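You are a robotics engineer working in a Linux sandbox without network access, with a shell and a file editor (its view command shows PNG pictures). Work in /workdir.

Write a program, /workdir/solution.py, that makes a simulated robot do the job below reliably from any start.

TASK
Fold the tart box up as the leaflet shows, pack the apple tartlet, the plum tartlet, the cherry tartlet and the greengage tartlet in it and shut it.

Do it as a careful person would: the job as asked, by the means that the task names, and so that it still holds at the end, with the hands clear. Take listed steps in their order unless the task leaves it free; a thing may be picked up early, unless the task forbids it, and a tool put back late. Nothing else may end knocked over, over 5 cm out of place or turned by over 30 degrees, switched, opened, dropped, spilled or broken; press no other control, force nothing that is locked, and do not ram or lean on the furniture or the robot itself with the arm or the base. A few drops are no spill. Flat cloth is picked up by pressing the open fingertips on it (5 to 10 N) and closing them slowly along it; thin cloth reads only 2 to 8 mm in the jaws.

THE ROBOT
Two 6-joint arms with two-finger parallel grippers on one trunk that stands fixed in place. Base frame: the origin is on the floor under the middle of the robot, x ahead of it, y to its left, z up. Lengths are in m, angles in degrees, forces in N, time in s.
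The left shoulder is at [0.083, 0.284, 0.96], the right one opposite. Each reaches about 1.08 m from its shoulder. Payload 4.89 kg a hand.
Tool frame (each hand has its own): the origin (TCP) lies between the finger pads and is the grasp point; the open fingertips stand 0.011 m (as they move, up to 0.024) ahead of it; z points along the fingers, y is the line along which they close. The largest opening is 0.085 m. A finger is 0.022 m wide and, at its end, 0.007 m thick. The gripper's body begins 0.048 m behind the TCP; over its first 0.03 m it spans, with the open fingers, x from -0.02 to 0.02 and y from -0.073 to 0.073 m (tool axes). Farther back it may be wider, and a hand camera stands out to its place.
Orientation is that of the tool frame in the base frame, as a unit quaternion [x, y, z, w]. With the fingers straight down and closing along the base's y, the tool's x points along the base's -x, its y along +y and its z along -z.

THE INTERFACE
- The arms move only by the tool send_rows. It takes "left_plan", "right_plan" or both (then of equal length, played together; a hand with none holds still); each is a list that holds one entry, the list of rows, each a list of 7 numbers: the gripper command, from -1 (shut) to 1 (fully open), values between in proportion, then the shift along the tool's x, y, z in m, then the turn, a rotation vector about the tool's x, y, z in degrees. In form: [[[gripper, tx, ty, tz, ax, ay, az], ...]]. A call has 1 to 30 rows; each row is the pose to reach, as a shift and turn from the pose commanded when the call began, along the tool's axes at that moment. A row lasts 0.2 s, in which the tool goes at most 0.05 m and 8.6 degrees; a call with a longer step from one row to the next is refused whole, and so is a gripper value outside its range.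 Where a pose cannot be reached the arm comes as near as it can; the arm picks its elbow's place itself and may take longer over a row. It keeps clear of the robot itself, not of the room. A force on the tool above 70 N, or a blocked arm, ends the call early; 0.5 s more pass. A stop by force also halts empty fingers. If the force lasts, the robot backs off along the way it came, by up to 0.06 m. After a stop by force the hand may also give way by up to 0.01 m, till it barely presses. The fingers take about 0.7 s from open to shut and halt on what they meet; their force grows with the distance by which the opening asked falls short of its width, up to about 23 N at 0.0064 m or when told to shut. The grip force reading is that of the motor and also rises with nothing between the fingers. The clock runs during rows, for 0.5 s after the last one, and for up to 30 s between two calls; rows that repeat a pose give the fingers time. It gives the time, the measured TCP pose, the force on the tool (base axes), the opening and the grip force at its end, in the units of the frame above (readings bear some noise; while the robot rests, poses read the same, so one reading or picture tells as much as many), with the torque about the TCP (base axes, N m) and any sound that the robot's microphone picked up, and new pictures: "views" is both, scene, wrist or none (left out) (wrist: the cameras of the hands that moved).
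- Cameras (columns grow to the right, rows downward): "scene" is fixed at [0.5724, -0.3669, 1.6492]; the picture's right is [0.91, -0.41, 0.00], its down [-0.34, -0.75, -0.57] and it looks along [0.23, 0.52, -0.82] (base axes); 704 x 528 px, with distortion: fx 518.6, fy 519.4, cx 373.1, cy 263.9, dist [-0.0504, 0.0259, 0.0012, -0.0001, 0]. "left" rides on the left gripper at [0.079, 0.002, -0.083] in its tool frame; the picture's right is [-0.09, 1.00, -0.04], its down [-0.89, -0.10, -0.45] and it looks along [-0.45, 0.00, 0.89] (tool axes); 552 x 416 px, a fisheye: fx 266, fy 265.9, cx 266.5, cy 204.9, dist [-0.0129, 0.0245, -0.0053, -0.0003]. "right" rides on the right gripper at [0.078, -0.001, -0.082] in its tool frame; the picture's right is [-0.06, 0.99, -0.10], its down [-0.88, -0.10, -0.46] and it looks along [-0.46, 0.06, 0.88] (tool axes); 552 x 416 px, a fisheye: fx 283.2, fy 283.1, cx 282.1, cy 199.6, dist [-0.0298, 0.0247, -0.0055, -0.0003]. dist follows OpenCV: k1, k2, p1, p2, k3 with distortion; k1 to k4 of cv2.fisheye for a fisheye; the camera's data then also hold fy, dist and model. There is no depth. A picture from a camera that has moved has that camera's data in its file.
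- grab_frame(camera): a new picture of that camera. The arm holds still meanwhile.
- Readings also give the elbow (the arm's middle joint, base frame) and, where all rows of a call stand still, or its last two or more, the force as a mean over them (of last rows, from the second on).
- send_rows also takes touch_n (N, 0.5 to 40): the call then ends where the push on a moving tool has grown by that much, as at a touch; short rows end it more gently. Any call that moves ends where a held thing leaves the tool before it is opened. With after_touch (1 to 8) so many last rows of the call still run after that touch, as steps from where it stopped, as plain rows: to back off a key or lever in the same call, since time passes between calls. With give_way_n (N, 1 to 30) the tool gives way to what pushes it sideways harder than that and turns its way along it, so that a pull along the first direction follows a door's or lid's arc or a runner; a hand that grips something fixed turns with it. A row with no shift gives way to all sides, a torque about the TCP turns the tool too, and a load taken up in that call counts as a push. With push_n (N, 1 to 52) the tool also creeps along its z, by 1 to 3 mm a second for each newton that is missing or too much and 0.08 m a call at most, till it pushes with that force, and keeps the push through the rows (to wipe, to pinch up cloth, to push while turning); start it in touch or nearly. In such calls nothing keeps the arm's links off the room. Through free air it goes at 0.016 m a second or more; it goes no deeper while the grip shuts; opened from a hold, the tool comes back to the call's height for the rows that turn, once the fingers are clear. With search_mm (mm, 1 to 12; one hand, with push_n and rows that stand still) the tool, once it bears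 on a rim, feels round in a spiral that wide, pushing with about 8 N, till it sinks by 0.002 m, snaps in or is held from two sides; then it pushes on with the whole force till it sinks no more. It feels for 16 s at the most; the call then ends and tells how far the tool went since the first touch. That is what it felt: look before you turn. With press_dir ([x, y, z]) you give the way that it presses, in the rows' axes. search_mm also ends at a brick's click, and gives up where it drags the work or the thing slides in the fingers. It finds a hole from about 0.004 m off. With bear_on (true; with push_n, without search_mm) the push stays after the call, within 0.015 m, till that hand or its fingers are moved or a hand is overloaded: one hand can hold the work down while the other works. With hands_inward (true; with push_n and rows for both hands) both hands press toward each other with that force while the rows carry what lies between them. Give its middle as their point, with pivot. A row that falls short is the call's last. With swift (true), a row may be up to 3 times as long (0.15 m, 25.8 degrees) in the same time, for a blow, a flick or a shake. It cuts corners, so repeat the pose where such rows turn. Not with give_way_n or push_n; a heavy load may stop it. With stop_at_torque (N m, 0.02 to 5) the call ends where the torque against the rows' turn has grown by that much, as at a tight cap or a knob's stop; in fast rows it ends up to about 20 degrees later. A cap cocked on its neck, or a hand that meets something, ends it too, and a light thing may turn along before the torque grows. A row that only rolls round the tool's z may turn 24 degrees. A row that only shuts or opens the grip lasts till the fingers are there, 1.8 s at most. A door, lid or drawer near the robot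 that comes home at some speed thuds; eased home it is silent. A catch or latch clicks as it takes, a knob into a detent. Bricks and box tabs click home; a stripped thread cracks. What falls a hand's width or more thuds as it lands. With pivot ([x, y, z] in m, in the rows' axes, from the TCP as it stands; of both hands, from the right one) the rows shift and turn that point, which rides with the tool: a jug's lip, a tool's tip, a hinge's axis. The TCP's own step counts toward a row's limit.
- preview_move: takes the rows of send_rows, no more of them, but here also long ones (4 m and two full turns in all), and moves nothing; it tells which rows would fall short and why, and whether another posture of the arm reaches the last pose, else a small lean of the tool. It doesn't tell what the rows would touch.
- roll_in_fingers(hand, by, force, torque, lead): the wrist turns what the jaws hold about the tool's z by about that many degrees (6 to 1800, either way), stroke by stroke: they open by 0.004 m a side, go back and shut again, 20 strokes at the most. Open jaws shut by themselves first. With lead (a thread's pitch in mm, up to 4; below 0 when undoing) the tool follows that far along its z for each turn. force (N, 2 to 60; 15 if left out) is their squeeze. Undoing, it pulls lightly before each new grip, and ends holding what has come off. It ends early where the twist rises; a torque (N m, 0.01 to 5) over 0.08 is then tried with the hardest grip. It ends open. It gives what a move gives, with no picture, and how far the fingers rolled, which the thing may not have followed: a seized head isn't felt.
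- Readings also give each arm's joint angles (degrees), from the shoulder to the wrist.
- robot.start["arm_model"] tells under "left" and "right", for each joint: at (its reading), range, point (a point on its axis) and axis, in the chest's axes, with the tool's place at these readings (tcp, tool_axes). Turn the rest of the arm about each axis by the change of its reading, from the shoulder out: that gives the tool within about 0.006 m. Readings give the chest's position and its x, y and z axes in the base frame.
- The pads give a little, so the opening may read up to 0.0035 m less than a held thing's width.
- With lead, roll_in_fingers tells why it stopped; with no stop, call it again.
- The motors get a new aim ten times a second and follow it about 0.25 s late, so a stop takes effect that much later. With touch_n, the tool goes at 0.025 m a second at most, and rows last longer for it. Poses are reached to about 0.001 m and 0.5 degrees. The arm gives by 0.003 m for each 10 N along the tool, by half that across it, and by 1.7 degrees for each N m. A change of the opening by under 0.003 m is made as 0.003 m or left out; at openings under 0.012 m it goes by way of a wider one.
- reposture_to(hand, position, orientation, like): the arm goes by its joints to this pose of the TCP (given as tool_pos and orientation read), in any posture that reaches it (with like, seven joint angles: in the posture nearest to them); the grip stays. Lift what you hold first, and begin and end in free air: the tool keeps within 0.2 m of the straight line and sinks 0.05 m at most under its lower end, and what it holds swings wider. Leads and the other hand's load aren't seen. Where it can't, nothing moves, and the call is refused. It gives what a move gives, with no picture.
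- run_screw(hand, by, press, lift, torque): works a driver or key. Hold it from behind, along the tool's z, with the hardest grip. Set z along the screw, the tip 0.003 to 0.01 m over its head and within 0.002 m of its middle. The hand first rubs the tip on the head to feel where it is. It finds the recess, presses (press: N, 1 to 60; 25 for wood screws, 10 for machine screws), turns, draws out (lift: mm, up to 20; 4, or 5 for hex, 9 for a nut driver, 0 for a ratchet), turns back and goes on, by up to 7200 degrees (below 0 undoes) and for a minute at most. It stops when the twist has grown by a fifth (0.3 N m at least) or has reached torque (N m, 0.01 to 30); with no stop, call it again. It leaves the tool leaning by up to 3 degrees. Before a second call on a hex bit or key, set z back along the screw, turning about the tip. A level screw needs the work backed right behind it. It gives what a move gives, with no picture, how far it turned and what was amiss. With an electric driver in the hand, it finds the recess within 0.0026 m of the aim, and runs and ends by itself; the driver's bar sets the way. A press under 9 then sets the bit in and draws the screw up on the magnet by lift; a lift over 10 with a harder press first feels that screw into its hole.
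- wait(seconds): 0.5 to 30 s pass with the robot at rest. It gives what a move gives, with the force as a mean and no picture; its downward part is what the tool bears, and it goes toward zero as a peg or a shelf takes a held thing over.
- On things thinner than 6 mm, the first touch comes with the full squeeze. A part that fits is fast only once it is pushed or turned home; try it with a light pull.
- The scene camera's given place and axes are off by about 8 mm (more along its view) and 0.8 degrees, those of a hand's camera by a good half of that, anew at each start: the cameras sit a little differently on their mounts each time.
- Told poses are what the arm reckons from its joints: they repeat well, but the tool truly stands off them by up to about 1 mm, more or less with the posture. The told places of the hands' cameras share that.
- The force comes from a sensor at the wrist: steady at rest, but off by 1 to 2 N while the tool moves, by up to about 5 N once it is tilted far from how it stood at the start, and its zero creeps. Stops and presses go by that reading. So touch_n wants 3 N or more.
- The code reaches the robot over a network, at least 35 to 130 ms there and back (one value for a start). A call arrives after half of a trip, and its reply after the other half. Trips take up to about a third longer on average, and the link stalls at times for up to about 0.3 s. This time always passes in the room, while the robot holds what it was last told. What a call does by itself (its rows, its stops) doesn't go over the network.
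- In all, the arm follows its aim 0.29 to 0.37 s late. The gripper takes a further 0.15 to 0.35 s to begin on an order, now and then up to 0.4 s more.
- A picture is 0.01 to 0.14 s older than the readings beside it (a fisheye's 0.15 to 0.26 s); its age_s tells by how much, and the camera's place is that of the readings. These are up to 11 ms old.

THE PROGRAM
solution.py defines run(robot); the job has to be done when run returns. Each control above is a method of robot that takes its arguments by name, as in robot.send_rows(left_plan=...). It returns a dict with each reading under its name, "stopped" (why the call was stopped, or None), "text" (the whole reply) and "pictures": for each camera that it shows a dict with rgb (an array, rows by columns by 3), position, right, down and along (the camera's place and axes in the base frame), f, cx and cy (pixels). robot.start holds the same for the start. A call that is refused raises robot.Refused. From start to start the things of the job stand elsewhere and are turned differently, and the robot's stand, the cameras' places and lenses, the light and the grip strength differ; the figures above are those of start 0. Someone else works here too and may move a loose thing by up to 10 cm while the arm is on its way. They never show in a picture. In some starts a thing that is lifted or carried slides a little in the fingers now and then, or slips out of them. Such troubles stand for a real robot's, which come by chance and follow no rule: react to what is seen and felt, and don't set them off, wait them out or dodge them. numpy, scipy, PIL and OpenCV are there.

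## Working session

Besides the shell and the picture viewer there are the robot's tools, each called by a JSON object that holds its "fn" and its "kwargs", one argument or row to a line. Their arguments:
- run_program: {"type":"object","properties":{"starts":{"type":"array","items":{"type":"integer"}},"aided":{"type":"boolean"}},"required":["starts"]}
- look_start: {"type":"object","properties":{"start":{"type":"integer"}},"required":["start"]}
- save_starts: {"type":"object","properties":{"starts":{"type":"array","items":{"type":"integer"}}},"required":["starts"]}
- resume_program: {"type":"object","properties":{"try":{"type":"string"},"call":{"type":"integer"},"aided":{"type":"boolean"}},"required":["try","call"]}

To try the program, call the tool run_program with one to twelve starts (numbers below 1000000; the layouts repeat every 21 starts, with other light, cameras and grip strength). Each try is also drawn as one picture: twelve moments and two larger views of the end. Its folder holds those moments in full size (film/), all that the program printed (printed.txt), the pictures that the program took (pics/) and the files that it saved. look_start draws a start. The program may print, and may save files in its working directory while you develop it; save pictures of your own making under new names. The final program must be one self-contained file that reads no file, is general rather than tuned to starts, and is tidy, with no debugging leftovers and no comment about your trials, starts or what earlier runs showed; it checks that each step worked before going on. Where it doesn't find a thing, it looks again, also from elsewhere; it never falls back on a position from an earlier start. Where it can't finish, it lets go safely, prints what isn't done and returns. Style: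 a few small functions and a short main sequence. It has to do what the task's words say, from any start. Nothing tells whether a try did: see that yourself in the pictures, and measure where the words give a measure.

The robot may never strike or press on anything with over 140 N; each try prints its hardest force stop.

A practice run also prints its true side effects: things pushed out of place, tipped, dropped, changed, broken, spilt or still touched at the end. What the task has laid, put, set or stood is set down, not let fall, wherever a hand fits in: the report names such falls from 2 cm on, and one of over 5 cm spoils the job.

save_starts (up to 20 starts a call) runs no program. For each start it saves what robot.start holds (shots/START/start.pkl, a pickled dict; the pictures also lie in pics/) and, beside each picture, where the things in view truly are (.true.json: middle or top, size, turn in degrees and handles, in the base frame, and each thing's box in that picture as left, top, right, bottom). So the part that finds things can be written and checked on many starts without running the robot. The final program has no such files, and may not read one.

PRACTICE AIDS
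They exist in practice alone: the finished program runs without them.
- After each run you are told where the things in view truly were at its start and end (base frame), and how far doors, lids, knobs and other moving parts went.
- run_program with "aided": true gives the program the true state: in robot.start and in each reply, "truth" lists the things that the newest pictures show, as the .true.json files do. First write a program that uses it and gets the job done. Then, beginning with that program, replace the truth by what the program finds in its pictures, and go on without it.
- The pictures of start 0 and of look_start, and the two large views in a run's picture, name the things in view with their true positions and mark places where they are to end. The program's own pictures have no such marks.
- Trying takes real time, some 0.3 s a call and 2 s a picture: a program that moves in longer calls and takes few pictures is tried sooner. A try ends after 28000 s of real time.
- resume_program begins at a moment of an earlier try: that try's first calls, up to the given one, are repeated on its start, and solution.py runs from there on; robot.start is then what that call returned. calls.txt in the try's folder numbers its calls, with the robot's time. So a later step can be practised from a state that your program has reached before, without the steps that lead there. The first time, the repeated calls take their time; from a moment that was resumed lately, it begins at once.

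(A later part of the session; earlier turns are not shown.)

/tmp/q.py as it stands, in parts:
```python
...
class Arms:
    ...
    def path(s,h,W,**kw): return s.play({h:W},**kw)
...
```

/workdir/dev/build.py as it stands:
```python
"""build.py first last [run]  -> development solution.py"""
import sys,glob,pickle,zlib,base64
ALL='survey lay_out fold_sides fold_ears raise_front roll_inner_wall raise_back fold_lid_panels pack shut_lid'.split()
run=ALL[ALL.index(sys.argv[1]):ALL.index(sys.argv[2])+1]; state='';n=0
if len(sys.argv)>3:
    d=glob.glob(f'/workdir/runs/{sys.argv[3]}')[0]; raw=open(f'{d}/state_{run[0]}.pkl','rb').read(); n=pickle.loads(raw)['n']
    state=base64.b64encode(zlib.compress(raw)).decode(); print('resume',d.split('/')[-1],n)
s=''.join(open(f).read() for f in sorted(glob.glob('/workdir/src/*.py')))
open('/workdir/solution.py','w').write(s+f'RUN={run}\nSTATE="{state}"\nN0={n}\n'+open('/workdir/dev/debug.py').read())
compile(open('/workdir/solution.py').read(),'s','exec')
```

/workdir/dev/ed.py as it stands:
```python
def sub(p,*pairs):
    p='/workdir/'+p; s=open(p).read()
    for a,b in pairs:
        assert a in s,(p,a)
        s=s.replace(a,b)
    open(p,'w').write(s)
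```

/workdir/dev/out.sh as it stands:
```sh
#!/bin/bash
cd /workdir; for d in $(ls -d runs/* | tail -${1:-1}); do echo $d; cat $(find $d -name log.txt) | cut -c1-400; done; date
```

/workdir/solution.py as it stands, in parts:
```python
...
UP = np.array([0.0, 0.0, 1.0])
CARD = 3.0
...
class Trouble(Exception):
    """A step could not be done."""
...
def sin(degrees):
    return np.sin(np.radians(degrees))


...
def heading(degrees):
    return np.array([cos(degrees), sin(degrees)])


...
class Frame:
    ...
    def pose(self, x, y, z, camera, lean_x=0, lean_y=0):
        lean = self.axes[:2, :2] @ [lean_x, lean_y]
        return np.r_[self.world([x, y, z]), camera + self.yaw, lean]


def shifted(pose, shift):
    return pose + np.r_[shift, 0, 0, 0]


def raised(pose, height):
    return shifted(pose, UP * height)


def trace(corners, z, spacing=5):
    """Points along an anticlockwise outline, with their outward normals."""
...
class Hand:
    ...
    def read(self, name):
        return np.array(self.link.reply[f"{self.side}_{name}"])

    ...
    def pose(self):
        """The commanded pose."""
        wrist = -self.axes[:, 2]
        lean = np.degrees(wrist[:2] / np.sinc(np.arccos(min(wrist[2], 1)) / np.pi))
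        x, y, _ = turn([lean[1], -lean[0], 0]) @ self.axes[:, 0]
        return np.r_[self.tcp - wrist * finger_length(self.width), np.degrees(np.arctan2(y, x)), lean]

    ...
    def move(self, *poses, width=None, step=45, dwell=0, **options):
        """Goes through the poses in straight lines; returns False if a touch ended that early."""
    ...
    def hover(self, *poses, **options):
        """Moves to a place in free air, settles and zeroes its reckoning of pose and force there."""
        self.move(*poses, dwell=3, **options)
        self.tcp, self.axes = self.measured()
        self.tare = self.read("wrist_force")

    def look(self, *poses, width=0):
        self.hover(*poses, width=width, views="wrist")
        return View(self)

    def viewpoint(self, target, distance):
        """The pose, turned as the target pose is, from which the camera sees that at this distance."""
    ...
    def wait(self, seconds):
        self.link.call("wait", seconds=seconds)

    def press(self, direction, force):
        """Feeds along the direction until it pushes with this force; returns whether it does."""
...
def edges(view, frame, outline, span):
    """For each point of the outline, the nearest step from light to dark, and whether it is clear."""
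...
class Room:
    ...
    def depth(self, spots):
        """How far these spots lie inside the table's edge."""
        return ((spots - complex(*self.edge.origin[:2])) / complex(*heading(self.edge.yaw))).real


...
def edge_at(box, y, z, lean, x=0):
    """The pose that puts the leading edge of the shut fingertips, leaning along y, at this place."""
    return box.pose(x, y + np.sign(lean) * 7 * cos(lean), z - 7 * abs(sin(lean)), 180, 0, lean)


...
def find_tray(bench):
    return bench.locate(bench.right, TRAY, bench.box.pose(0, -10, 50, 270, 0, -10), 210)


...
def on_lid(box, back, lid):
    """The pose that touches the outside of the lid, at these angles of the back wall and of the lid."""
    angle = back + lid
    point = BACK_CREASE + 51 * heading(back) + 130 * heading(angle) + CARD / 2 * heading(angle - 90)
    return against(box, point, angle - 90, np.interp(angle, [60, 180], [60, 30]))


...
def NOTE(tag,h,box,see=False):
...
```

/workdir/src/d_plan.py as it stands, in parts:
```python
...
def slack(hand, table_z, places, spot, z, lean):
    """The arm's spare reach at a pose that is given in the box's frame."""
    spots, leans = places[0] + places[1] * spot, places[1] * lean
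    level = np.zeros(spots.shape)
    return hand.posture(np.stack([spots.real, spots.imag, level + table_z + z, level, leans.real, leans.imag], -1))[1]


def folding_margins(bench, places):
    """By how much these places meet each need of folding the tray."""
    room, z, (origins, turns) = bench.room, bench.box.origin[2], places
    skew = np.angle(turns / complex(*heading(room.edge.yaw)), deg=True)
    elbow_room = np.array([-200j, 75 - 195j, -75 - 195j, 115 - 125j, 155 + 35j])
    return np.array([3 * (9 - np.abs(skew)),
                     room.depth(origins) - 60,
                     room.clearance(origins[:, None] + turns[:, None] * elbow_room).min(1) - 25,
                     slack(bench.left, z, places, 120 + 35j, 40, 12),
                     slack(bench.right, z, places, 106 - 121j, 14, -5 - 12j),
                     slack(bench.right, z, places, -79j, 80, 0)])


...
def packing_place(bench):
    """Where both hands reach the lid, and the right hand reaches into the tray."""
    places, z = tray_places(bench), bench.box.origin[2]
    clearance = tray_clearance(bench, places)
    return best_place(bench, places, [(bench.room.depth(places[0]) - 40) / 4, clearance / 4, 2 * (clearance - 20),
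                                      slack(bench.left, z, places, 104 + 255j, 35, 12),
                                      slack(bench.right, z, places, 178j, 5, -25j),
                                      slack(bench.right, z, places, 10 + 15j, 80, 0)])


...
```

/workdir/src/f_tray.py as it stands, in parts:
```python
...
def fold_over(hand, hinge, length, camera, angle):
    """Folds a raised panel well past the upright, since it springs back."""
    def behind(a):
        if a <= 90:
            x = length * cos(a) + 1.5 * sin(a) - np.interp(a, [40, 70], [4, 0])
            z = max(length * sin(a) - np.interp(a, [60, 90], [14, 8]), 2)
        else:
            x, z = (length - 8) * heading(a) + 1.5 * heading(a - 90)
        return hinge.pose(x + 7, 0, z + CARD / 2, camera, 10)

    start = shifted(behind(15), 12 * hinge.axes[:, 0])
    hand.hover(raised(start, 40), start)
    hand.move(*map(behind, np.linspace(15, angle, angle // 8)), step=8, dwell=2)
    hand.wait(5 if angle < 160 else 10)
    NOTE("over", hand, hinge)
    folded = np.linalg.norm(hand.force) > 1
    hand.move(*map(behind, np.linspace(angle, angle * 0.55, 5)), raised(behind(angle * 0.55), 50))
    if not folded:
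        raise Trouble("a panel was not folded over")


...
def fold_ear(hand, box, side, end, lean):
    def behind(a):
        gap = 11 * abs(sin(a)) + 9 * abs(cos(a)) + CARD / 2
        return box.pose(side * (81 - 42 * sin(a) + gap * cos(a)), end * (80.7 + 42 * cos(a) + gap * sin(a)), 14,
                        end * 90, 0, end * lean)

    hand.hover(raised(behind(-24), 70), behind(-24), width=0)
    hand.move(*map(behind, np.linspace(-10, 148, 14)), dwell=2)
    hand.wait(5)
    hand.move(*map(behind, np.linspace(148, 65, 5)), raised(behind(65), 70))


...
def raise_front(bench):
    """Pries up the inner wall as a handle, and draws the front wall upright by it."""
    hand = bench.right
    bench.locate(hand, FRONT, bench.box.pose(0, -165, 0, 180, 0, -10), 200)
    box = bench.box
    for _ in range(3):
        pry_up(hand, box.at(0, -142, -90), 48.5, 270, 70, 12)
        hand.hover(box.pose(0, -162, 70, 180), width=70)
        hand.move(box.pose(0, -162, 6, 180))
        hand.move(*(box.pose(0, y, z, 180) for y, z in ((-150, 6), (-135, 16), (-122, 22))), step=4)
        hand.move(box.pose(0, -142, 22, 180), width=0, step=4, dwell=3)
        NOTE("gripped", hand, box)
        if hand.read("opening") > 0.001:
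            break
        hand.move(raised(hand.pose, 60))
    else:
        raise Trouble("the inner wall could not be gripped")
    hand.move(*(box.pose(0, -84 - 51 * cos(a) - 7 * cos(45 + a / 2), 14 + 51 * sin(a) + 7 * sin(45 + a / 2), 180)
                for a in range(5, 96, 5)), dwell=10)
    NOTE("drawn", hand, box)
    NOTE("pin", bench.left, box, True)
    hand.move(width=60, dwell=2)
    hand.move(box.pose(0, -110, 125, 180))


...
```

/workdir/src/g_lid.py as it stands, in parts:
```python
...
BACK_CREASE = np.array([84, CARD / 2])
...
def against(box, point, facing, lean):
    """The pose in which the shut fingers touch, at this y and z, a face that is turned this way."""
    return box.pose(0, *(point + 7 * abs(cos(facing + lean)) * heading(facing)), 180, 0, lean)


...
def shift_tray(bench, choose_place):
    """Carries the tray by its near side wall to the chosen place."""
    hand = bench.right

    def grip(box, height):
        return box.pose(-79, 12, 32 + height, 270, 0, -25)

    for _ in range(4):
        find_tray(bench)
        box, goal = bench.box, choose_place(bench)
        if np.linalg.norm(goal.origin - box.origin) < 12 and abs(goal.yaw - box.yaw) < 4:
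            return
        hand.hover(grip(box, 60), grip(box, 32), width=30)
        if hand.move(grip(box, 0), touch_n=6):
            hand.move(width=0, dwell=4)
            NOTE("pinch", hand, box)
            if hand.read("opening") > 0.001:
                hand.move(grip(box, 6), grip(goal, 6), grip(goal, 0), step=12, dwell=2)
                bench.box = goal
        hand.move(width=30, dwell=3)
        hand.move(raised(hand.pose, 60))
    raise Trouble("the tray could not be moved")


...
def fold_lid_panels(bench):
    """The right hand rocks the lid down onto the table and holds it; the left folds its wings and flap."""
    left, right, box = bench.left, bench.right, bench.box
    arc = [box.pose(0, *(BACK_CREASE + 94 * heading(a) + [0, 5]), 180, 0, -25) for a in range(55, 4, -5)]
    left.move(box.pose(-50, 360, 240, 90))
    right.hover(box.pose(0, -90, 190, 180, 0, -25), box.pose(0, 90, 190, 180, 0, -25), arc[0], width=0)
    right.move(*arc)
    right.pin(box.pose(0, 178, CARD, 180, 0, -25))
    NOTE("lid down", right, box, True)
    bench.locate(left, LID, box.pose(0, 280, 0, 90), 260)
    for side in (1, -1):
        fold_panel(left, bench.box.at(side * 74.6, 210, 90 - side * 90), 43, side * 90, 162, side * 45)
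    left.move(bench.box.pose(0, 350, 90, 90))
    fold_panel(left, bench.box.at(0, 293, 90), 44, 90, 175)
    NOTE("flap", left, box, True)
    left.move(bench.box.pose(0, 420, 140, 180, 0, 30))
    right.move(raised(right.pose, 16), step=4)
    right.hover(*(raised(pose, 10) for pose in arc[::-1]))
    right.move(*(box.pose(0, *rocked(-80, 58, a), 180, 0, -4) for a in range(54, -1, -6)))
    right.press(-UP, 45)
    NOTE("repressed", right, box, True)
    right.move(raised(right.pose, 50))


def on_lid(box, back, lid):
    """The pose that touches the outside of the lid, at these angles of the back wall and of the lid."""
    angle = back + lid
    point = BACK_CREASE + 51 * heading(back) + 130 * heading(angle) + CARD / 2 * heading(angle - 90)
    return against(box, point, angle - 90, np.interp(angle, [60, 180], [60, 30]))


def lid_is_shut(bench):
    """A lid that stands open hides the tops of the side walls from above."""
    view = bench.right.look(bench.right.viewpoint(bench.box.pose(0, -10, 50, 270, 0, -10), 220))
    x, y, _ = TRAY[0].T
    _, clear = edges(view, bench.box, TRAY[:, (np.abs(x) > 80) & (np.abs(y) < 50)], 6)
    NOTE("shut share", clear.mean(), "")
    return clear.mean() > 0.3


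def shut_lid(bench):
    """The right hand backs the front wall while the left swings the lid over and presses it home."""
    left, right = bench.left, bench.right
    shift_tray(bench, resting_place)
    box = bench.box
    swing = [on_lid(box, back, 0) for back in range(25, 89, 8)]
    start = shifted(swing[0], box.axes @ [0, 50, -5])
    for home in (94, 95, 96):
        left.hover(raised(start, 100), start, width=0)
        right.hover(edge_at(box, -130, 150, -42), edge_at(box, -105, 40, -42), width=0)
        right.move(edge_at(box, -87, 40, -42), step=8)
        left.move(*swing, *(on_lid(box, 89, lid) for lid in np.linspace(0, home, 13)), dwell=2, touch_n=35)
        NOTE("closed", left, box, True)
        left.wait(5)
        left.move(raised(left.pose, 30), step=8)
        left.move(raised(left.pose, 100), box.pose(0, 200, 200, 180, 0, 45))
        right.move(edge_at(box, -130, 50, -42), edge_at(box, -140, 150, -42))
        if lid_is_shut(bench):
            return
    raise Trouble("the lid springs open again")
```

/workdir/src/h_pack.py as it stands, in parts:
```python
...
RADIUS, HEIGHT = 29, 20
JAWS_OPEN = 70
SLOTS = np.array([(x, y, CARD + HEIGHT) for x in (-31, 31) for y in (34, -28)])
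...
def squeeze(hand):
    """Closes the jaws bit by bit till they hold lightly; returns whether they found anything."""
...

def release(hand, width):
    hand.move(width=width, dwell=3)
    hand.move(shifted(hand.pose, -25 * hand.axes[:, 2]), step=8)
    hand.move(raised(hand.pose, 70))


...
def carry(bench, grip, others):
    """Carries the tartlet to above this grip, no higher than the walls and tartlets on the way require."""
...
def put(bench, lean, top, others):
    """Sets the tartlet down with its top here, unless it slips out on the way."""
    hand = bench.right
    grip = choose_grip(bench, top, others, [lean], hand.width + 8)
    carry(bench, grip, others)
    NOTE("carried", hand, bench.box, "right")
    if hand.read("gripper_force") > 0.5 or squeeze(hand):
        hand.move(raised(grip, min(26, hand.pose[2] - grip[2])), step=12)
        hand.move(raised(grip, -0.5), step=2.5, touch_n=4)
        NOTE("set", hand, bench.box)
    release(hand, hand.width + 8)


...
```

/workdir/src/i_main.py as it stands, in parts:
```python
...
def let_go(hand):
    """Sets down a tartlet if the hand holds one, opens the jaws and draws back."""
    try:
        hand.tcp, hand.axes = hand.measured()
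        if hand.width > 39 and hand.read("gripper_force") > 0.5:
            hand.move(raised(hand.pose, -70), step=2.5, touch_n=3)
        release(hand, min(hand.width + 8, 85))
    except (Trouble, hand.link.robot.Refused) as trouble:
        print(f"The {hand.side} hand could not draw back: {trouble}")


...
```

```bash
cd /workdir && python dev/build.py shut_lid shut_lid 049_start13 && cat >> solution.py <<'EOF'

def shut_lid(bench):
    left, right = bench.left, bench.right
    find_tray(bench)
    box = bench.box
    swing = [on_lid(box, back, 0) for back in range(25, 89, 8)]
    start = shifted(swing[0], box.axes @ [0, 50, -5])
    left.hover(raised(start, 100), start, width=0)
    right.hover(edge_at(box, -130, 150, -42), edge_at(box, -105, 40, -42), width=0)
    right.move(edge_at(box, -87, 40, -42), step=8)
    left.move(*swing, *(on_lid(box, 89, lid) for lid in np.linspace(0, 93, 13)), dwell=2, step=12)
    for f in (15,35):
        left.press(-UP,f); NOTE('pressed',left,box,True); left.wait(20); NOTE('pressed',left,box,True)
        for lid in (89,85):
            left.move(on_lid(box,89,lid),step=2,dwell=5); NOTE('eased',left,box,True)
        left.move(on_lid(box,89,93),step=5)
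    for lid in (75,65,55,45):
        left.move(on_lid(box,89,lid),step=4,dwell=5); NOTE('eased',left,box,True)
EOF
```

```text
resume 049_start13 305
```

{"fn": "resume_program", "kwargs": {
  "try": "049_start13",
  "call": 305,
  "aided": true
}}

```text
start 13: the program ran to its end; ended at 890 s after 38 calls; force stops 0; side effects: tart box lid is still touched; picture: runs/050_start13/film.png
truly, at the start (base frame, m): tart box middle [0.809, 0.498, 0.74], turned -176.0 degrees; apple tartlet middle [0.815, -0.041, 0.76], turned 76.0 degrees; tart box inside top [0.809, 0.497, 0.741], turned -176.0 degrees; plum tartlet middle [0.925, -0.091, 0.76], turned 19.0 degrees; cherry tartlet middle [0.875, 0.004, 0.76], turned -30.0 degrees; greengage tartlet middle [0.963, -0.029, 0.76], turned 10.0 degrees; tart box right back ear middle [0.712, 0.382, 0.74], turned to 0.0 degrees (shut 90.0, open 0.0); tart box right side middle [0.705, 0.491, 0.74], turned to -0.0 degrees (shut 90.0, open 0.0); tart box right lid wing middle [0.73, 0.275, 0.74], turned to 0.0 degrees (shut 90.0, open 0.0); tart box back wall middle [0.817, 0.389, 0.74], turned to -0.0 degrees (shut 90.0, open 0.0); tart box lid middle [0.824, 0.285, 0.74], turned to 0.0 degrees (shut 90.0, open 0.0); tart box right front ear middle [0.697, 0.601, 0.74], turned to -0.0 degrees (shut 90.0, open 0.0); tart box front wall middle [0.802, 0.608, 0.74], turned to -0.0 degrees (shut 90.0, open 0.0); tart box lid flap middle [0.831, 0.185, 0.74], turned to 0.0 degrees (shut 90.0, open 0.0); tart box left back ear middle [0.921, 0.397, 0.74], turned to 0.0 degrees (shut 90.0, open 0.0); tart box wall top middle [0.8, 0.637, 0.74], turned to -0.0 degrees (shut 90.0, open 0.0)
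truly, at the end (base frame, m): tart box middle [0.661, 0.176, 0.74], turned 4.0 degrees; apple tartlet middle [0.627, 0.205, 0.752], turned 30.0 degrees; tart box inside top [0.66, 0.178, 0.741], turned 4.0 degrees; plum tartlet middle [0.689, 0.21, 0.752], turned 75.0 degrees; cherry tartlet middle [0.632, 0.143, 0.752], turned 99.0 degrees; greengage tartlet middle [0.695, 0.15, 0.752], turned -74.0 degrees; tart box wall top middle [0.667, 0.095, 0.79], turned to 93.3 degrees (shut 90.0, open 0.0); tart box front wall middle [0.667, 0.092, 0.765], turned to 89.5 degrees (shut 90.0, open 0.0); tart box inner wall middle [0.666, 0.099, 0.765], turned to 85.9 degrees (shut 90.0, open 0.0); tart box lid flap middle [0.663, 0.146, 0.881], turned to 102.9 degrees (shut 90.0, open 0.0); tart box right front ear middle [0.716, 0.099, 0.765], turned to 89.6 degrees (shut 90.0, open 0.0); tart box left front ear middle [0.617, 0.092, 0.765], turned to 89.6 degrees (shut 90.0, open 0.0); tart box lid middle [0.658, 0.213, 0.844], turned to 57.8 degrees (shut 90.0, open 0.0); tart box left lid wing middle [0.585, 0.192, 0.832], turned to 92.2 degrees (shut 90.0, open 0.0); tart box right lid wing middle [0.733, 0.203, 0.832], turned to 91.5 degrees (shut 90.0, open 0.0); tart box right side middle [0.739, 0.182, 0.765], turned to 89.7 degrees (shut 90.0, open 0.0)
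truly, parts that move: tart box right back ear turns from 90 (shut) to 0 (open) degrees: 0 at the start, 0 to 145.6 on the way, 85.3 at the end; tart box right side turns from 90 (shut) to 0 (open) degrees: -0 at the start, -0 to 133.8 on the way, 89.7 at the end; tart box right lid wing turns from 90 (shut) to 0 (open) degrees: 0 at the start, 0 to 155.8 on the way, 91.5 at the end; tart box back wall turns from 90 (shut) to 0 (open) degrees: -0 at the start, -0.1 to 90.5 on the way, 34 at the end; tart box lid turns from 90 (shut) to 0 (open) degrees: 0 at the start, -0.5 to 94.9 on the way, 57.8 at the end; tart box right front ear turns from 90 (shut) to 0 (open) degrees: -0 at the start, -0 to 141.3 on the way, 89.6 at the end; tart box front wall turns from 90 (shut) to 0 (open) degrees: -0 at the start, -0 to 91.6 on the way, 89.5 at the end; tart box lid flap turns from 90 (shut) to 0 (open) degrees: 0 at the start, 0 to 172 on the way, 102.9 at the end
```

```bash
cd /workdir && dev/out.sh | cut -c1-220
```

```text
runs/050_start13
#306 786s locate [660.7 176.7 738.3] 4.5 moved [0.  0.1] -0.0 share 0.87 true [-0.2  1.3  0.2] -0.1 tilt 0 BW=34 FW=90 IW=86 LBE=85 LFE=90 LS=90 RBE=85 RFE=90 RS=90 WT=93
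#315 813s pressed l cmd [  0.  -45.2  42.6] meas [ -0.1 -44.9  48.8] F [-3.4  0.8 13.7] w 0.0 true [ 0.2 -1.8  0.2] -0.3 tilt 0 FW=90 IW=86 LFE=90 LLW=94 L=92 LF=103 RFE=90 RLW=93 RS=90 WT=93
#317 834s pressed l cmd [  0.  -45.2  42.6] meas [  0.1 -44.9  48.8] F [-1.2  1.1 13.5] w 0.0 true [ 0.2 -1.8  0.2] -0.3 tilt 0 FW=90 IW=86 LFE=90 LLW=93 L=92 LF=103 RFE=90 RLW=92 RS=90 WT=93
#319 837s eased l cmd [  0.  -44.9  61.9] meas [ -0.7 -44.7  61.6] F [0.7 0.  0.7] w 0.0 true [-0.4 -1.8  0.2] -0.0 tilt 0 FW=90 IW=86 LFE=90 LLW=93 LS=90 L=89 LF=103 RFE=90 RLW=92 WT=93
#321 840s eased l cmd [ -0.  -43.9  70.6] meas [ -1.2 -43.5  70.5] F [-0.3  0.5  0.2] w 0.0 true [-0.4 -1.8  0.2] -0.0 tilt 0 FW=90 IW=86 LFE=90 LLW=93 LS=90 L=86 LF=103 RFE=90 RLW=92 WT=93
#327 847s pressed l cmd [  0.  -45.2  33.2] meas [ -0.2 -45.   48.3] F [-6.3  1.  33.9] w 0.0 true [ 0.  -1.9  0.2] -0.2 tilt 0 FW=90 IW=86 LFE=90 LLW=93 LS=90 L=95 LF=104 RFE=90 RLW=92 WT=93
#329 868s pressed l cmd [  0.  -45.2  33.2] meas [  0.3 -45.5  48.3] F [-5.3 -1.3 33.7] w 0.0 true [ 1.  -2.   0.2] -0.2 tilt 0 FW=90 IW=86 LFE=90 LLW=92 LS=90 L=94 LF=104 RFE=90 RLW=92 WT=93
#331 873s eased l cmd [  0.  -44.9  61.9] meas [ -0.8 -44.4  61.8] F [0.3 0.4 0.7] w 0.0 true [ 0.1 -0.9  0.2] -0.2 tilt 0 FW=90 IW=86 LFE=90 LLW=92 LS=90 L=90 LF=103 RFE=90 RLW=92 WT=93
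#333 876s eased l cmd [ -0.  -43.9  70.6] meas [ -1.2 -43.2  70.7] F [-0.5  0.6  0. ] w 0.0 true [ 0.1 -0.9  0.2] -0.2 tilt 0 FW=90 IW=86 LFE=90 LLW=92 LS=90 L=86 LF=103 RFE=90 RLW=92 WT=93
#336 881s eased l cmd [ -0.  -39.1  91.8] meas [ -0.3 -38.5  91.8] F [0.1 0.9 0.5] w 0.0 true [-0.2 -0.8  0.2] -0.0 tilt 0 FW=90 IW=86 LFE=90 LLW=92 L=78 LF=103 RFE=90 RLW=92 RS=90 WT=93
#338 884s eased l cmd [ -0.  -30.7 112. ] meas [ -0.5 -30.1 111.7] F [0.1 0.6 0.1] w 0.0 true [ 0.1 -0.9  0.2] -0.2 tilt 0 FW=90 IW=86 LFE=90 LLW=92 LS=90 L=70 LF=103 RFE=90 RLW=92 WT=93
#340 887s eased l cmd [ -0.  -19.2 130.4] meas [ -0.5 -19.  130.3] F [0.  0.3 0. ] w 0.0 true [-0.2 -0.8  0.2] -0.0 tilt 0 FW=90 IW=86 LFE=90 LLW=92 L=62 LF=103 RFE=90 RLW=92 RS=90 WT=93
#342 890s eased l cmd [ -0.   -3.9 147.4] meas [ -0.9  -4.  147.3] F [ 0.1 -0.  -0.1] w 0.0 true [-0.2 -0.8  0.2] -0.0 tilt 0 FW=90 IW=86 LFE=90 LLW=92 L=58 LF=103 RFE=90 RLW=92 RS=90 WT=93
#343 890s == done shut_lid true [-0.2 -0.8  0.2] -0.0 tilt 0 FW=90 IW=86 LFE=90 LLW=92 L=58 LF=103 RFE=90 RLW=92 RS=90 WT=93
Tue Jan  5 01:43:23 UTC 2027
```

```bash
cd /workdir && python - <<'EOF'
import sys; sys.path.insert(0,'dev')
from ed import sub
s=open('src/g_lid.py').read()
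s=s[:s.index('def on_lid')]+'''def on_lid(box, back, lid):
    """The pose that touches the outside of the lid, at these angles of the back wall and of the lid."""
    angle = back + lid
    point = BACK_CREASE + 51 * heading(back) + (130 - lid / 2) * heading(angle) + CARD / 2 * heading(angle - 90)
    return against(box, point, angle - 90, np.interp(angle, [70, 147], [60, 30]))


def spanning(box, slope):
    """The pose in which one open finger backs the back wall and the other holds the lid at this slope."""
    return box.pose(0, *([86, 38] + 40 * heading(170 - slope)), 180, 0, slope + 10)


def lower_lid(bench):
    """The right hand backs the front wall while the left swings the lid over till its wings are in."""
    left, right, box = bench.left, bench.right, bench.box
    swing = [on_lid(box, back, 0) for back in range(25, 89, 8)] + [on_lid(box, 89, lid) for lid in range(2, 59, 8)]
    start = shifted(swing[0], box.axes @ [0, 50, -5])
    left.hover(raised(start, 130), start, width=0)
    right.hover(edge_at(box, -130, 150, -42), edge_at(box, -105, 40, -42), width=0)
    right.move(edge_at(box, -87, 40, -42), step=8)
    if not left.move(*swing, touch_n=15):
        raise Trouble("the lid's wings do not go in")
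    NOTE("swung", left, box, True)
    left.move(width=80, dwell=4)
    left.move(box.pose(0, 62, 73, 180, 0, 30), spanning(box, 30), spanning(box, 23), step=8)
    NOTE("spanned", left, box, True)


def tuck_flap(bench):
    """The right hand bends the flap in over the front wall, and the left presses the lid home."""
    left, right, box = bench.left, bench.right, bench.box
    right.move(edge_at(box, -115, 45, -42), edge_at(box, -115, 92, -42))
    right.move(*(edge_at(box, y, z, -42) for y, z in ((-84, 92), (-75, 86), (-66, 84), (-68, 68))), step=6)
    NOTE("bent", right, box, True)
    left.move(spanning(box, 12), touch_n=20)
    NOTE("entered", left, box, True)
    right.move(edge_at(box, -105, 70, -42), edge_at(box, -105, 40, -42), edge_at(box, -87, 40, -42), step=10)
    left.move(spanning(box, 5), spanning(box, -6), touch_n=15)
    NOTE("closed", left, box, True)
    left.wait(20)
    left.move(shifted(left.pose, box.axes @ [0, 10, 40]), step=8)
    left.move(box.pose(0, 100, 220, 180, 0, 20), box.pose(0, 300, 220, 180, 0, 45))
    right.move(edge_at(box, -130, 50, -42), edge_at(box, -140, 150, -42))


def lid_is_shut(bench):
    """Seen from the near side, a lid that is ajar hides the far wall's top, and an open one the table behind."""
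    hand, box = bench.right, bench.box
    view = hand.look(hand.viewpoint(box.pose(30, 0, 53, 180, -20, -10), 230))
    shares = [edges(view, box, trace(line, 53), 7)[1].mean() for line in ([(81, -75), (81, -15)], [(30, 84), (-30, 84)])]
    NOTE("shut share", *shares)
    return min(shares) > 0.5


def shut_lid(bench):
    for _ in range(3):
        shift_tray(bench, resting_place)
        lower_lid(bench)
        tuck_flap(bench)
        if lid_is_shut(bench):
            return
    raise Trouble("the lid springs open again")


'''
open('src/g_lid.py','w').write(s)
sub('src/g_lid.py',("side * 90, 162, side * 45)","side * 90, 158, side * 45)"),("44, 90, 175)","44, 90, 138)"),
("< 12 and abs(goal.yaw - box.yaw) < 4:","< 6 and abs(goal.yaw - box.yaw) < 1.5:"))
sub('src/f_tray.py',("hand.wait(5 if angle < 160 else 10)","hand.wait(5)"),("14 + 51 * sin(a)","16 + 51 * sin(a)"),
("""    NOTE("drawn", hand, box)
""","""    NOTE("drawn", hand, box)
    hand.press(-UP, 5)  # sets the base down, if the wall has lifted it
    NOTE("drawn", hand, box)
"""))
sub('src/d_plan.py',("def folding_margins(",'''def prying_margin(bench, places, spot):
    """A panel that ends level with the table's edge cannot be pried up."""
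    return 2.5 * (np.abs(bench.room.depth(places[0] + places[1] * spot) - 1.5) - 10)


def folding_margins('''),
("                     room.depth(origins) - 60,\n","                     room.depth(origins) - 60,\n                     prying_margin(bench, places, -130 - 10j),\n"),
("                                      slack(bench.left, z, places, 104","                                      prying_margin(bench, places, -117.5 + 210j),\n                                      slack(bench.left, z, places, 104"))
sub('src/h_pack.py',("JAWS_OPEN = 70","JAWS_OPEN, JAWS_LOOSE = 70, 62"),("[lean], hand.width + 8)\n    carry(bench, grip, others)","[lean], JAWS_LOOSE)\n    hand.move(raised(hand.pose, 8), step=4, dwell=2)\n    if holds(hand):\n        carry(bench, grip, others)"),
("""    if hand.read("gripper_force") > 0.5 or squeeze(hand):""","    if holds(hand):"),
("    release(hand, hand.width + 8)","    release(hand, JAWS_LOOSE)"),
("def release(",'''def holds(hand):
    """Whether the tartlet is still in the jaws; a grip that has slackened is made good."""
    return hand.read("gripper_force") > 0.6 or squeeze(hand)


def release('''))
sub('src/i_main.py',("release(hand, min(hand.width + 8, 85))","release(hand, min(hand.width + 20, 85))"))
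EOF
python dev/build.py fold_lid_panels shut_lid 049_start13 && sed -i "s/^RUN=.*/RUN=['fold_lid_panels','shut_lid']/" solution.py
```

```text
resume 049_start13 169
```

```bash
cd /workdir && ls && wc -l src/*.py && cat src/g_lid.py
```

```text
dev
pics
runs
shots
solution.py
src
start0
   98 src/a_head.py
  157 src/b_hand.py
  202 src/c_view.py
  136 src/d_plan.py
  102 src/e_bench.py
  190 src/f_tray.py
  156 src/g_lid.py
  149 src/h_pack.py
   37 src/i_main.py
 1227 total
# ---------------------------------------------------------------- the back wall and the lid

BACK_CREASE = np.array([84, CARD / 2])


def rocked(y, z, angle):
    """Where a point of the tray gets to when the tray rocks up on its back crease."""
    return BACK_CREASE + turn(-UP * angle)[:2, :2] @ ([y, z] - BACK_CREASE)


def against(box, point, facing, lean):
    """The pose in which the shut fingers touch, at this y and z, a face that is turned this way."""
    return box.pose(0, *(point + 7 * abs(cos(facing + lean)) * heading(facing)), 180, 0, lean)


def find_tray(bench):
    return bench.locate(bench.right, TRAY, bench.box.pose(0, -10, 50, 270, 0, -10), 210)


def shift_tray(bench, choose_place):
    """Carries the tray by its near side wall to the chosen place."""
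    hand = bench.right

    def grip(box, height):
        return box.pose(-79, 12, 32 + height, 270, 0, -25)

    for _ in range(4):
        find_tray(bench)
        box, goal = bench.box, choose_place(bench)
        if np.linalg.norm(goal.origin - box.origin) < 6 and abs(goal.yaw - box.yaw) < 1.5:
            return
        hand.hover(grip(box, 60), grip(box, 32), width=30)
        if hand.move(grip(box, 0), touch_n=6):
            hand.move(width=0, dwell=4)
            NOTE("pinch", hand, box)
            if hand.read("opening") > 0.001:
                hand.move(grip(box, 6), grip(goal, 6), grip(goal, 0), step=12, dwell=2)
                bench.box = goal
        hand.move(width=30, dwell=3)
        hand.move(raised(hand.pose, 60))
    raise Trouble("the tray could not be moved")


def raise_back(bench):
    """The left hand holds the back wall flat while the right rolls the tray up square to it."""
    left, right = bench.left, bench.right
    left.move(bench.box.pose(0, 260, 120, 180, 0, 45), width=0)
    shift_tray(bench, packing_place)
    box = bench.box
    right.hover(edge_at(box, -100, 90, -42), edge_at(box, -97, 38, -42))
    left.hover(box.pose(0, 160, 70, 180, 0, 45), box.pose(0, 126, 25, 180, 0, 45))
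    left.pin(box.pose(0, 120, CARD, 180, 0, 45))
    right.move(edge_at(box, -85, 38, -42), step=4, dwell=2)
    right.press(box.axes[:, 1], 5)
    NOTE("front", right, box)
    y = box.local(right.pose[:3])[1] + 7 * cos(42)
    arc = [against(box, rocked(y, 38, a), 180 - a, -42 + a / 4) for a in range(0, 91, 3)]
    right.move(*arc, dwell=2)
    NOTE("back up", right, box, True)
    folded = np.linalg.norm(right.force) > 1.5
    right.move(*arc[:12:-1], edge_at(box, *rocked(y - 12, 38, 30), -35), edge_at(box, *rocked(y - 50, 38, 30), -35))
    NOTE("released", left, box, True)
    left.move(raised(left.pose, 16), step=4)
    left.hover(box.pose(0, 120, 50, 180, 0, 15), box.pose(0, 120, 200, 180, 0, 15), step=12)
    if not folded:
        raise Trouble("the back wall was not folded")


def fold_lid_panels(bench):
    """The right hand rocks the lid down onto the table and holds it; the left folds its wings and flap."""
    left, right, box = bench.left, bench.right, bench.box
    arc = [box.pose(0, *(BACK_CREASE + 94 * heading(a) + [0, 5]), 180, 0, -25) for a in range(55, 4, -5)]
    left.move(box.pose(-50, 360, 240, 90))
    right.hover(box.pose(0, -90, 190, 180, 0, -25), box.pose(0, 90, 190, 180, 0, -25), arc[0], width=0)
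    right.move(*arc)
    right.pin(box.pose(0, 178, CARD, 180, 0, -25))
    NOTE("lid down", right, box, True)
    bench.locate(left, LID, box.pose(0, 280, 0, 90), 260)
    for side in (1, -1):
        fold_panel(left, bench.box.at(side * 74.6, 210, 90 - side * 90), 43, side * 90, 158, side * 45)
    left.move(bench.box.pose(0, 350, 90, 90))
    fold_panel(left, bench.box.at(0, 293, 90), 44, 90, 138)
    NOTE("flap", left, box, True)
    left.move(bench.box.pose(0, 420, 140, 180, 0, 30))
    right.move(raised(right.pose, 16), step=4)
    right.hover(*(raised(pose, 10) for pose in arc[::-1]))
    right.move(*(box.pose(0, *rocked(-80, 58, a), 180, 0, -4) for a in range(54, -1, -6)))
    right.press(-UP, 45)
    NOTE("repressed", right, box, True)
    right.move(raised(right.pose, 50))


def on_lid(box, back, lid):
    """The pose that touches the outside of the lid, at these angles of the back wall and of the lid."""
    angle = back + lid
    point = BACK_CREASE + 51 * heading(back) + (130 - lid / 2) * heading(angle) + CARD / 2 * heading(angle - 90)
    return against(box, point, angle - 90, np.interp(angle, [70, 147], [60, 30]))


def spanning(box, slope):
    """The pose in which one open finger backs the back wall and the other holds the lid at this slope."""
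    return box.pose(0, *([86, 38] + 40 * heading(170 - slope)), 180, 0, slope + 10)


def lower_lid(bench):
    """The right hand backs the front wall while the left swings the lid over till its wings are in."""
    left, right, box = bench.left, bench.right, bench.box
    swing = [on_lid(box, back, 0) for back in range(25, 89, 8)] + [on_lid(box, 89, lid) for lid in range(2, 59, 8)]
    start = shifted(swing[0], box.axes @ [0, 50, -5])
    left.hover(raised(start, 130), start, width=0)
    right.hover(edge_at(box, -130, 150, -42), edge_at(box, -105, 40, -42), width=0)
    right.move(edge_at(box, -87, 40, -42), step=8)
    if not left.move(*swing, touch_n=15):
        raise Trouble("the lid's wings do not go in")
    NOTE("swung", left, box, True)
    left.move(width=80, dwell=4)
    left.move(box.pose(0, 62, 73, 180, 0, 30), spanning(box, 30), spanning(box, 23), step=8)
    NOTE("spanned", left, box, True)


def tuck_flap(bench):
    """The right hand bends the flap in over the front wall, and the left presses the lid home."""
    left, right, box = bench.left, bench.right, bench.box
    right.move(edge_at(box, -115, 45, -42), edge_at(box, -115, 92, -42))
    right.move(*(edge_at(box, y, z, -42) for y, z in ((-84, 92), (-75, 86), (-66, 84), (-68, 68))), step=6)
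    NOTE("bent", right, box, True)
    left.move(spanning(box, 12), touch_n=20)
    NOTE("entered", left, box, True)
    right.move(edge_at(box, -105, 70, -42), edge_at(box, -105, 40, -42), edge_at(box, -87, 40, -42), step=10)
    left.move(spanning(box, 5), spanning(box, -6), touch_n=15)
    NOTE("closed", left, box, True)
    left.wait(20)
    left.move(shifted(left.pose, box.axes @ [0, 10, 40]), step=8)
    left.move(box.pose(0, 100, 220, 180, 0, 20), box.pose(0, 300, 220, 180, 0, 45))
    right.move(edge_at(box, -130, 50, -42), edge_at(box, -140, 150, -42))


def lid_is_shut(bench):
    """Seen from the near side, a lid that is ajar hides the far wall's top, and an open one the table behind."""
    hand, box = bench.right, bench.box
    view = hand.look(hand.viewpoint(box.pose(30, 0, 53, 180, -20, -10), 230))
    shares = [edges(view, box, trace(line, 53), 7)[1].mean() for line in ([(81, -75), (81, -15)], [(30, 84), (-30, 84)])]
    NOTE("shut share", *shares)
    return min(shares) > 0.5


def shut_lid(bench):
    for _ in range(3):
        shift_tray(bench, resting_place)
        lower_lid(bench)
        tuck_flap(bench)
        if lid_is_shut(bench):
            return
    raise Trouble("the lid springs open again")
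```

{"fn": "resume_program", "kwargs": {
  "try": "049_start13",
  "call": 169,
  "aided": true
}}

```text
start 13: the program ran to its end; ended at 815 s after 134 calls; force stops 0; side effects: none; picture: runs/051_start13/film.png
truly, at the start (base frame, m): tart box middle [0.809, 0.498, 0.74], turned -176.0 degrees; apple tartlet middle [0.815, -0.041, 0.76], turned 76.0 degrees; tart box inside top [0.809, 0.497, 0.741], turned -176.0 degrees; plum tartlet middle [0.925, -0.091, 0.76], turned 19.0 degrees; cherry tartlet middle [0.875, 0.004, 0.76], turned -30.0 degrees; greengage tartlet middle [0.963, -0.029, 0.76], turned 10.0 degrees; tart box right back ear middle [0.712, 0.382, 0.74], turned to 0.0 degrees (shut 90.0, open 0.0); tart box right side middle [0.705, 0.491, 0.74], turned to -0.0 degrees (shut 90.0, open 0.0); tart box right lid wing middle [0.73, 0.275, 0.74], turned to 0.0 degrees (shut 90.0, open 0.0); tart box back wall middle [0.817, 0.389, 0.74], turned to -0.0 degrees (shut 90.0, open 0.0); tart box lid middle [0.824, 0.285, 0.74], turned to 0.0 degrees (shut 90.0, open 0.0); tart box right front ear middle [0.697, 0.601, 0.74], turned to -0.0 degrees (shut 90.0, open 0.0); tart box front wall middle [0.802, 0.608, 0.74], turned to -0.0 degrees (shut 90.0, open 0.0); tart box lid flap middle [0.831, 0.185, 0.74], turned to 0.0 degrees (shut 90.0, open 0.0); tart box left back ear middle [0.921, 0.397, 0.74], turned to 0.0 degrees (shut 90.0, open 0.0); tart box wall top middle [0.8, 0.637, 0.74], turned to -0.0 degrees (shut 90.0, open 0.0)
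truly, at the end (base frame, m): tart box middle [0.682, 0.105, 0.74], turned 3.0 degrees; apple tartlet middle [0.815, -0.041, 0.76], turned 76.0 degrees; tart box inside top [0.682, 0.106, 0.741], turned 3.0 degrees; plum tartlet middle [0.925, -0.091, 0.76], turned 19.0 degrees; cherry tartlet middle [0.875, 0.004, 0.76], turned -30.0 degrees; greengage tartlet middle [0.963, -0.029, 0.76], turned 10.0 degrees; tart box back wall middle [0.677, 0.19, 0.765], turned to 87.4 degrees (shut 90.0, open 0.0); tart box left back ear middle [0.627, 0.182, 0.765], turned to 89.4 degrees (shut 90.0, open 0.0); tart box lid middle [0.681, 0.112, 0.793], turned to 90.9 degrees (shut 90.0, open 0.0); tart box right side middle [0.761, 0.109, 0.765], turned to 89.7 degrees (shut 90.0, open 0.0); tart box left lid wing middle [0.606, 0.104, 0.773], turned to 88.0 degrees (shut 90.0, open 0.0); tart box left side middle [0.603, 0.1, 0.765], turned to 89.7 degrees (shut 90.0, open 0.0); tart box wall top middle [0.686, 0.024, 0.79], turned to 93.1 degrees (shut 90.0, open 0.0); tart box lid flap middle [0.686, 0.032, 0.774], turned to 88.5 degrees (shut 90.0, open 0.0); tart box front wall middle [0.687, 0.02, 0.765], turned to 89.5 degrees (shut 90.0, open 0.0); tart box left front ear middle [0.637, 0.021, 0.765], turned to 89.6 degrees (shut 90.0, open 0.0)
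truly, parts that move: tart box right back ear turns from 90 (shut) to 0 (open) degrees: 0 at the start, 0 to 145.6 on the way, 89.4 at the end; tart box right side turns from 90 (shut) to 0 (open) degrees: -0 at the start, -0 to 133.8 on the way, 89.7 at the end; tart box right lid wing turns from 90 (shut) to 0 (open) degrees: 0 at the start, 0 to 150.9 on the way, 88 at the end; tart box back wall turns from 90 (shut) to 0 (open) degrees: -0 at the start, -0.1 to 90.5 on the way, 87.4 at the end; tart box lid turns from 90 (shut) to 0 (open) degrees: 0 at the start, -0.5 to 94.9 on the way, 90.9 at the end; tart box right front ear turns from 90 (shut) to 0 (open) degrees: -0 at the start, -0 to 141.3 on the way, 89.6 at the end; tart box front wall turns from 90 (shut) to 0 (open) degrees: -0 at the start, -0 to 91.6 on the way, 89.5 at the end; tart box lid flap turns from 90 (shut) to 0 (open) degrees: 0 at the start, 0 to 133.3 on the way, 88.5 at the end
```

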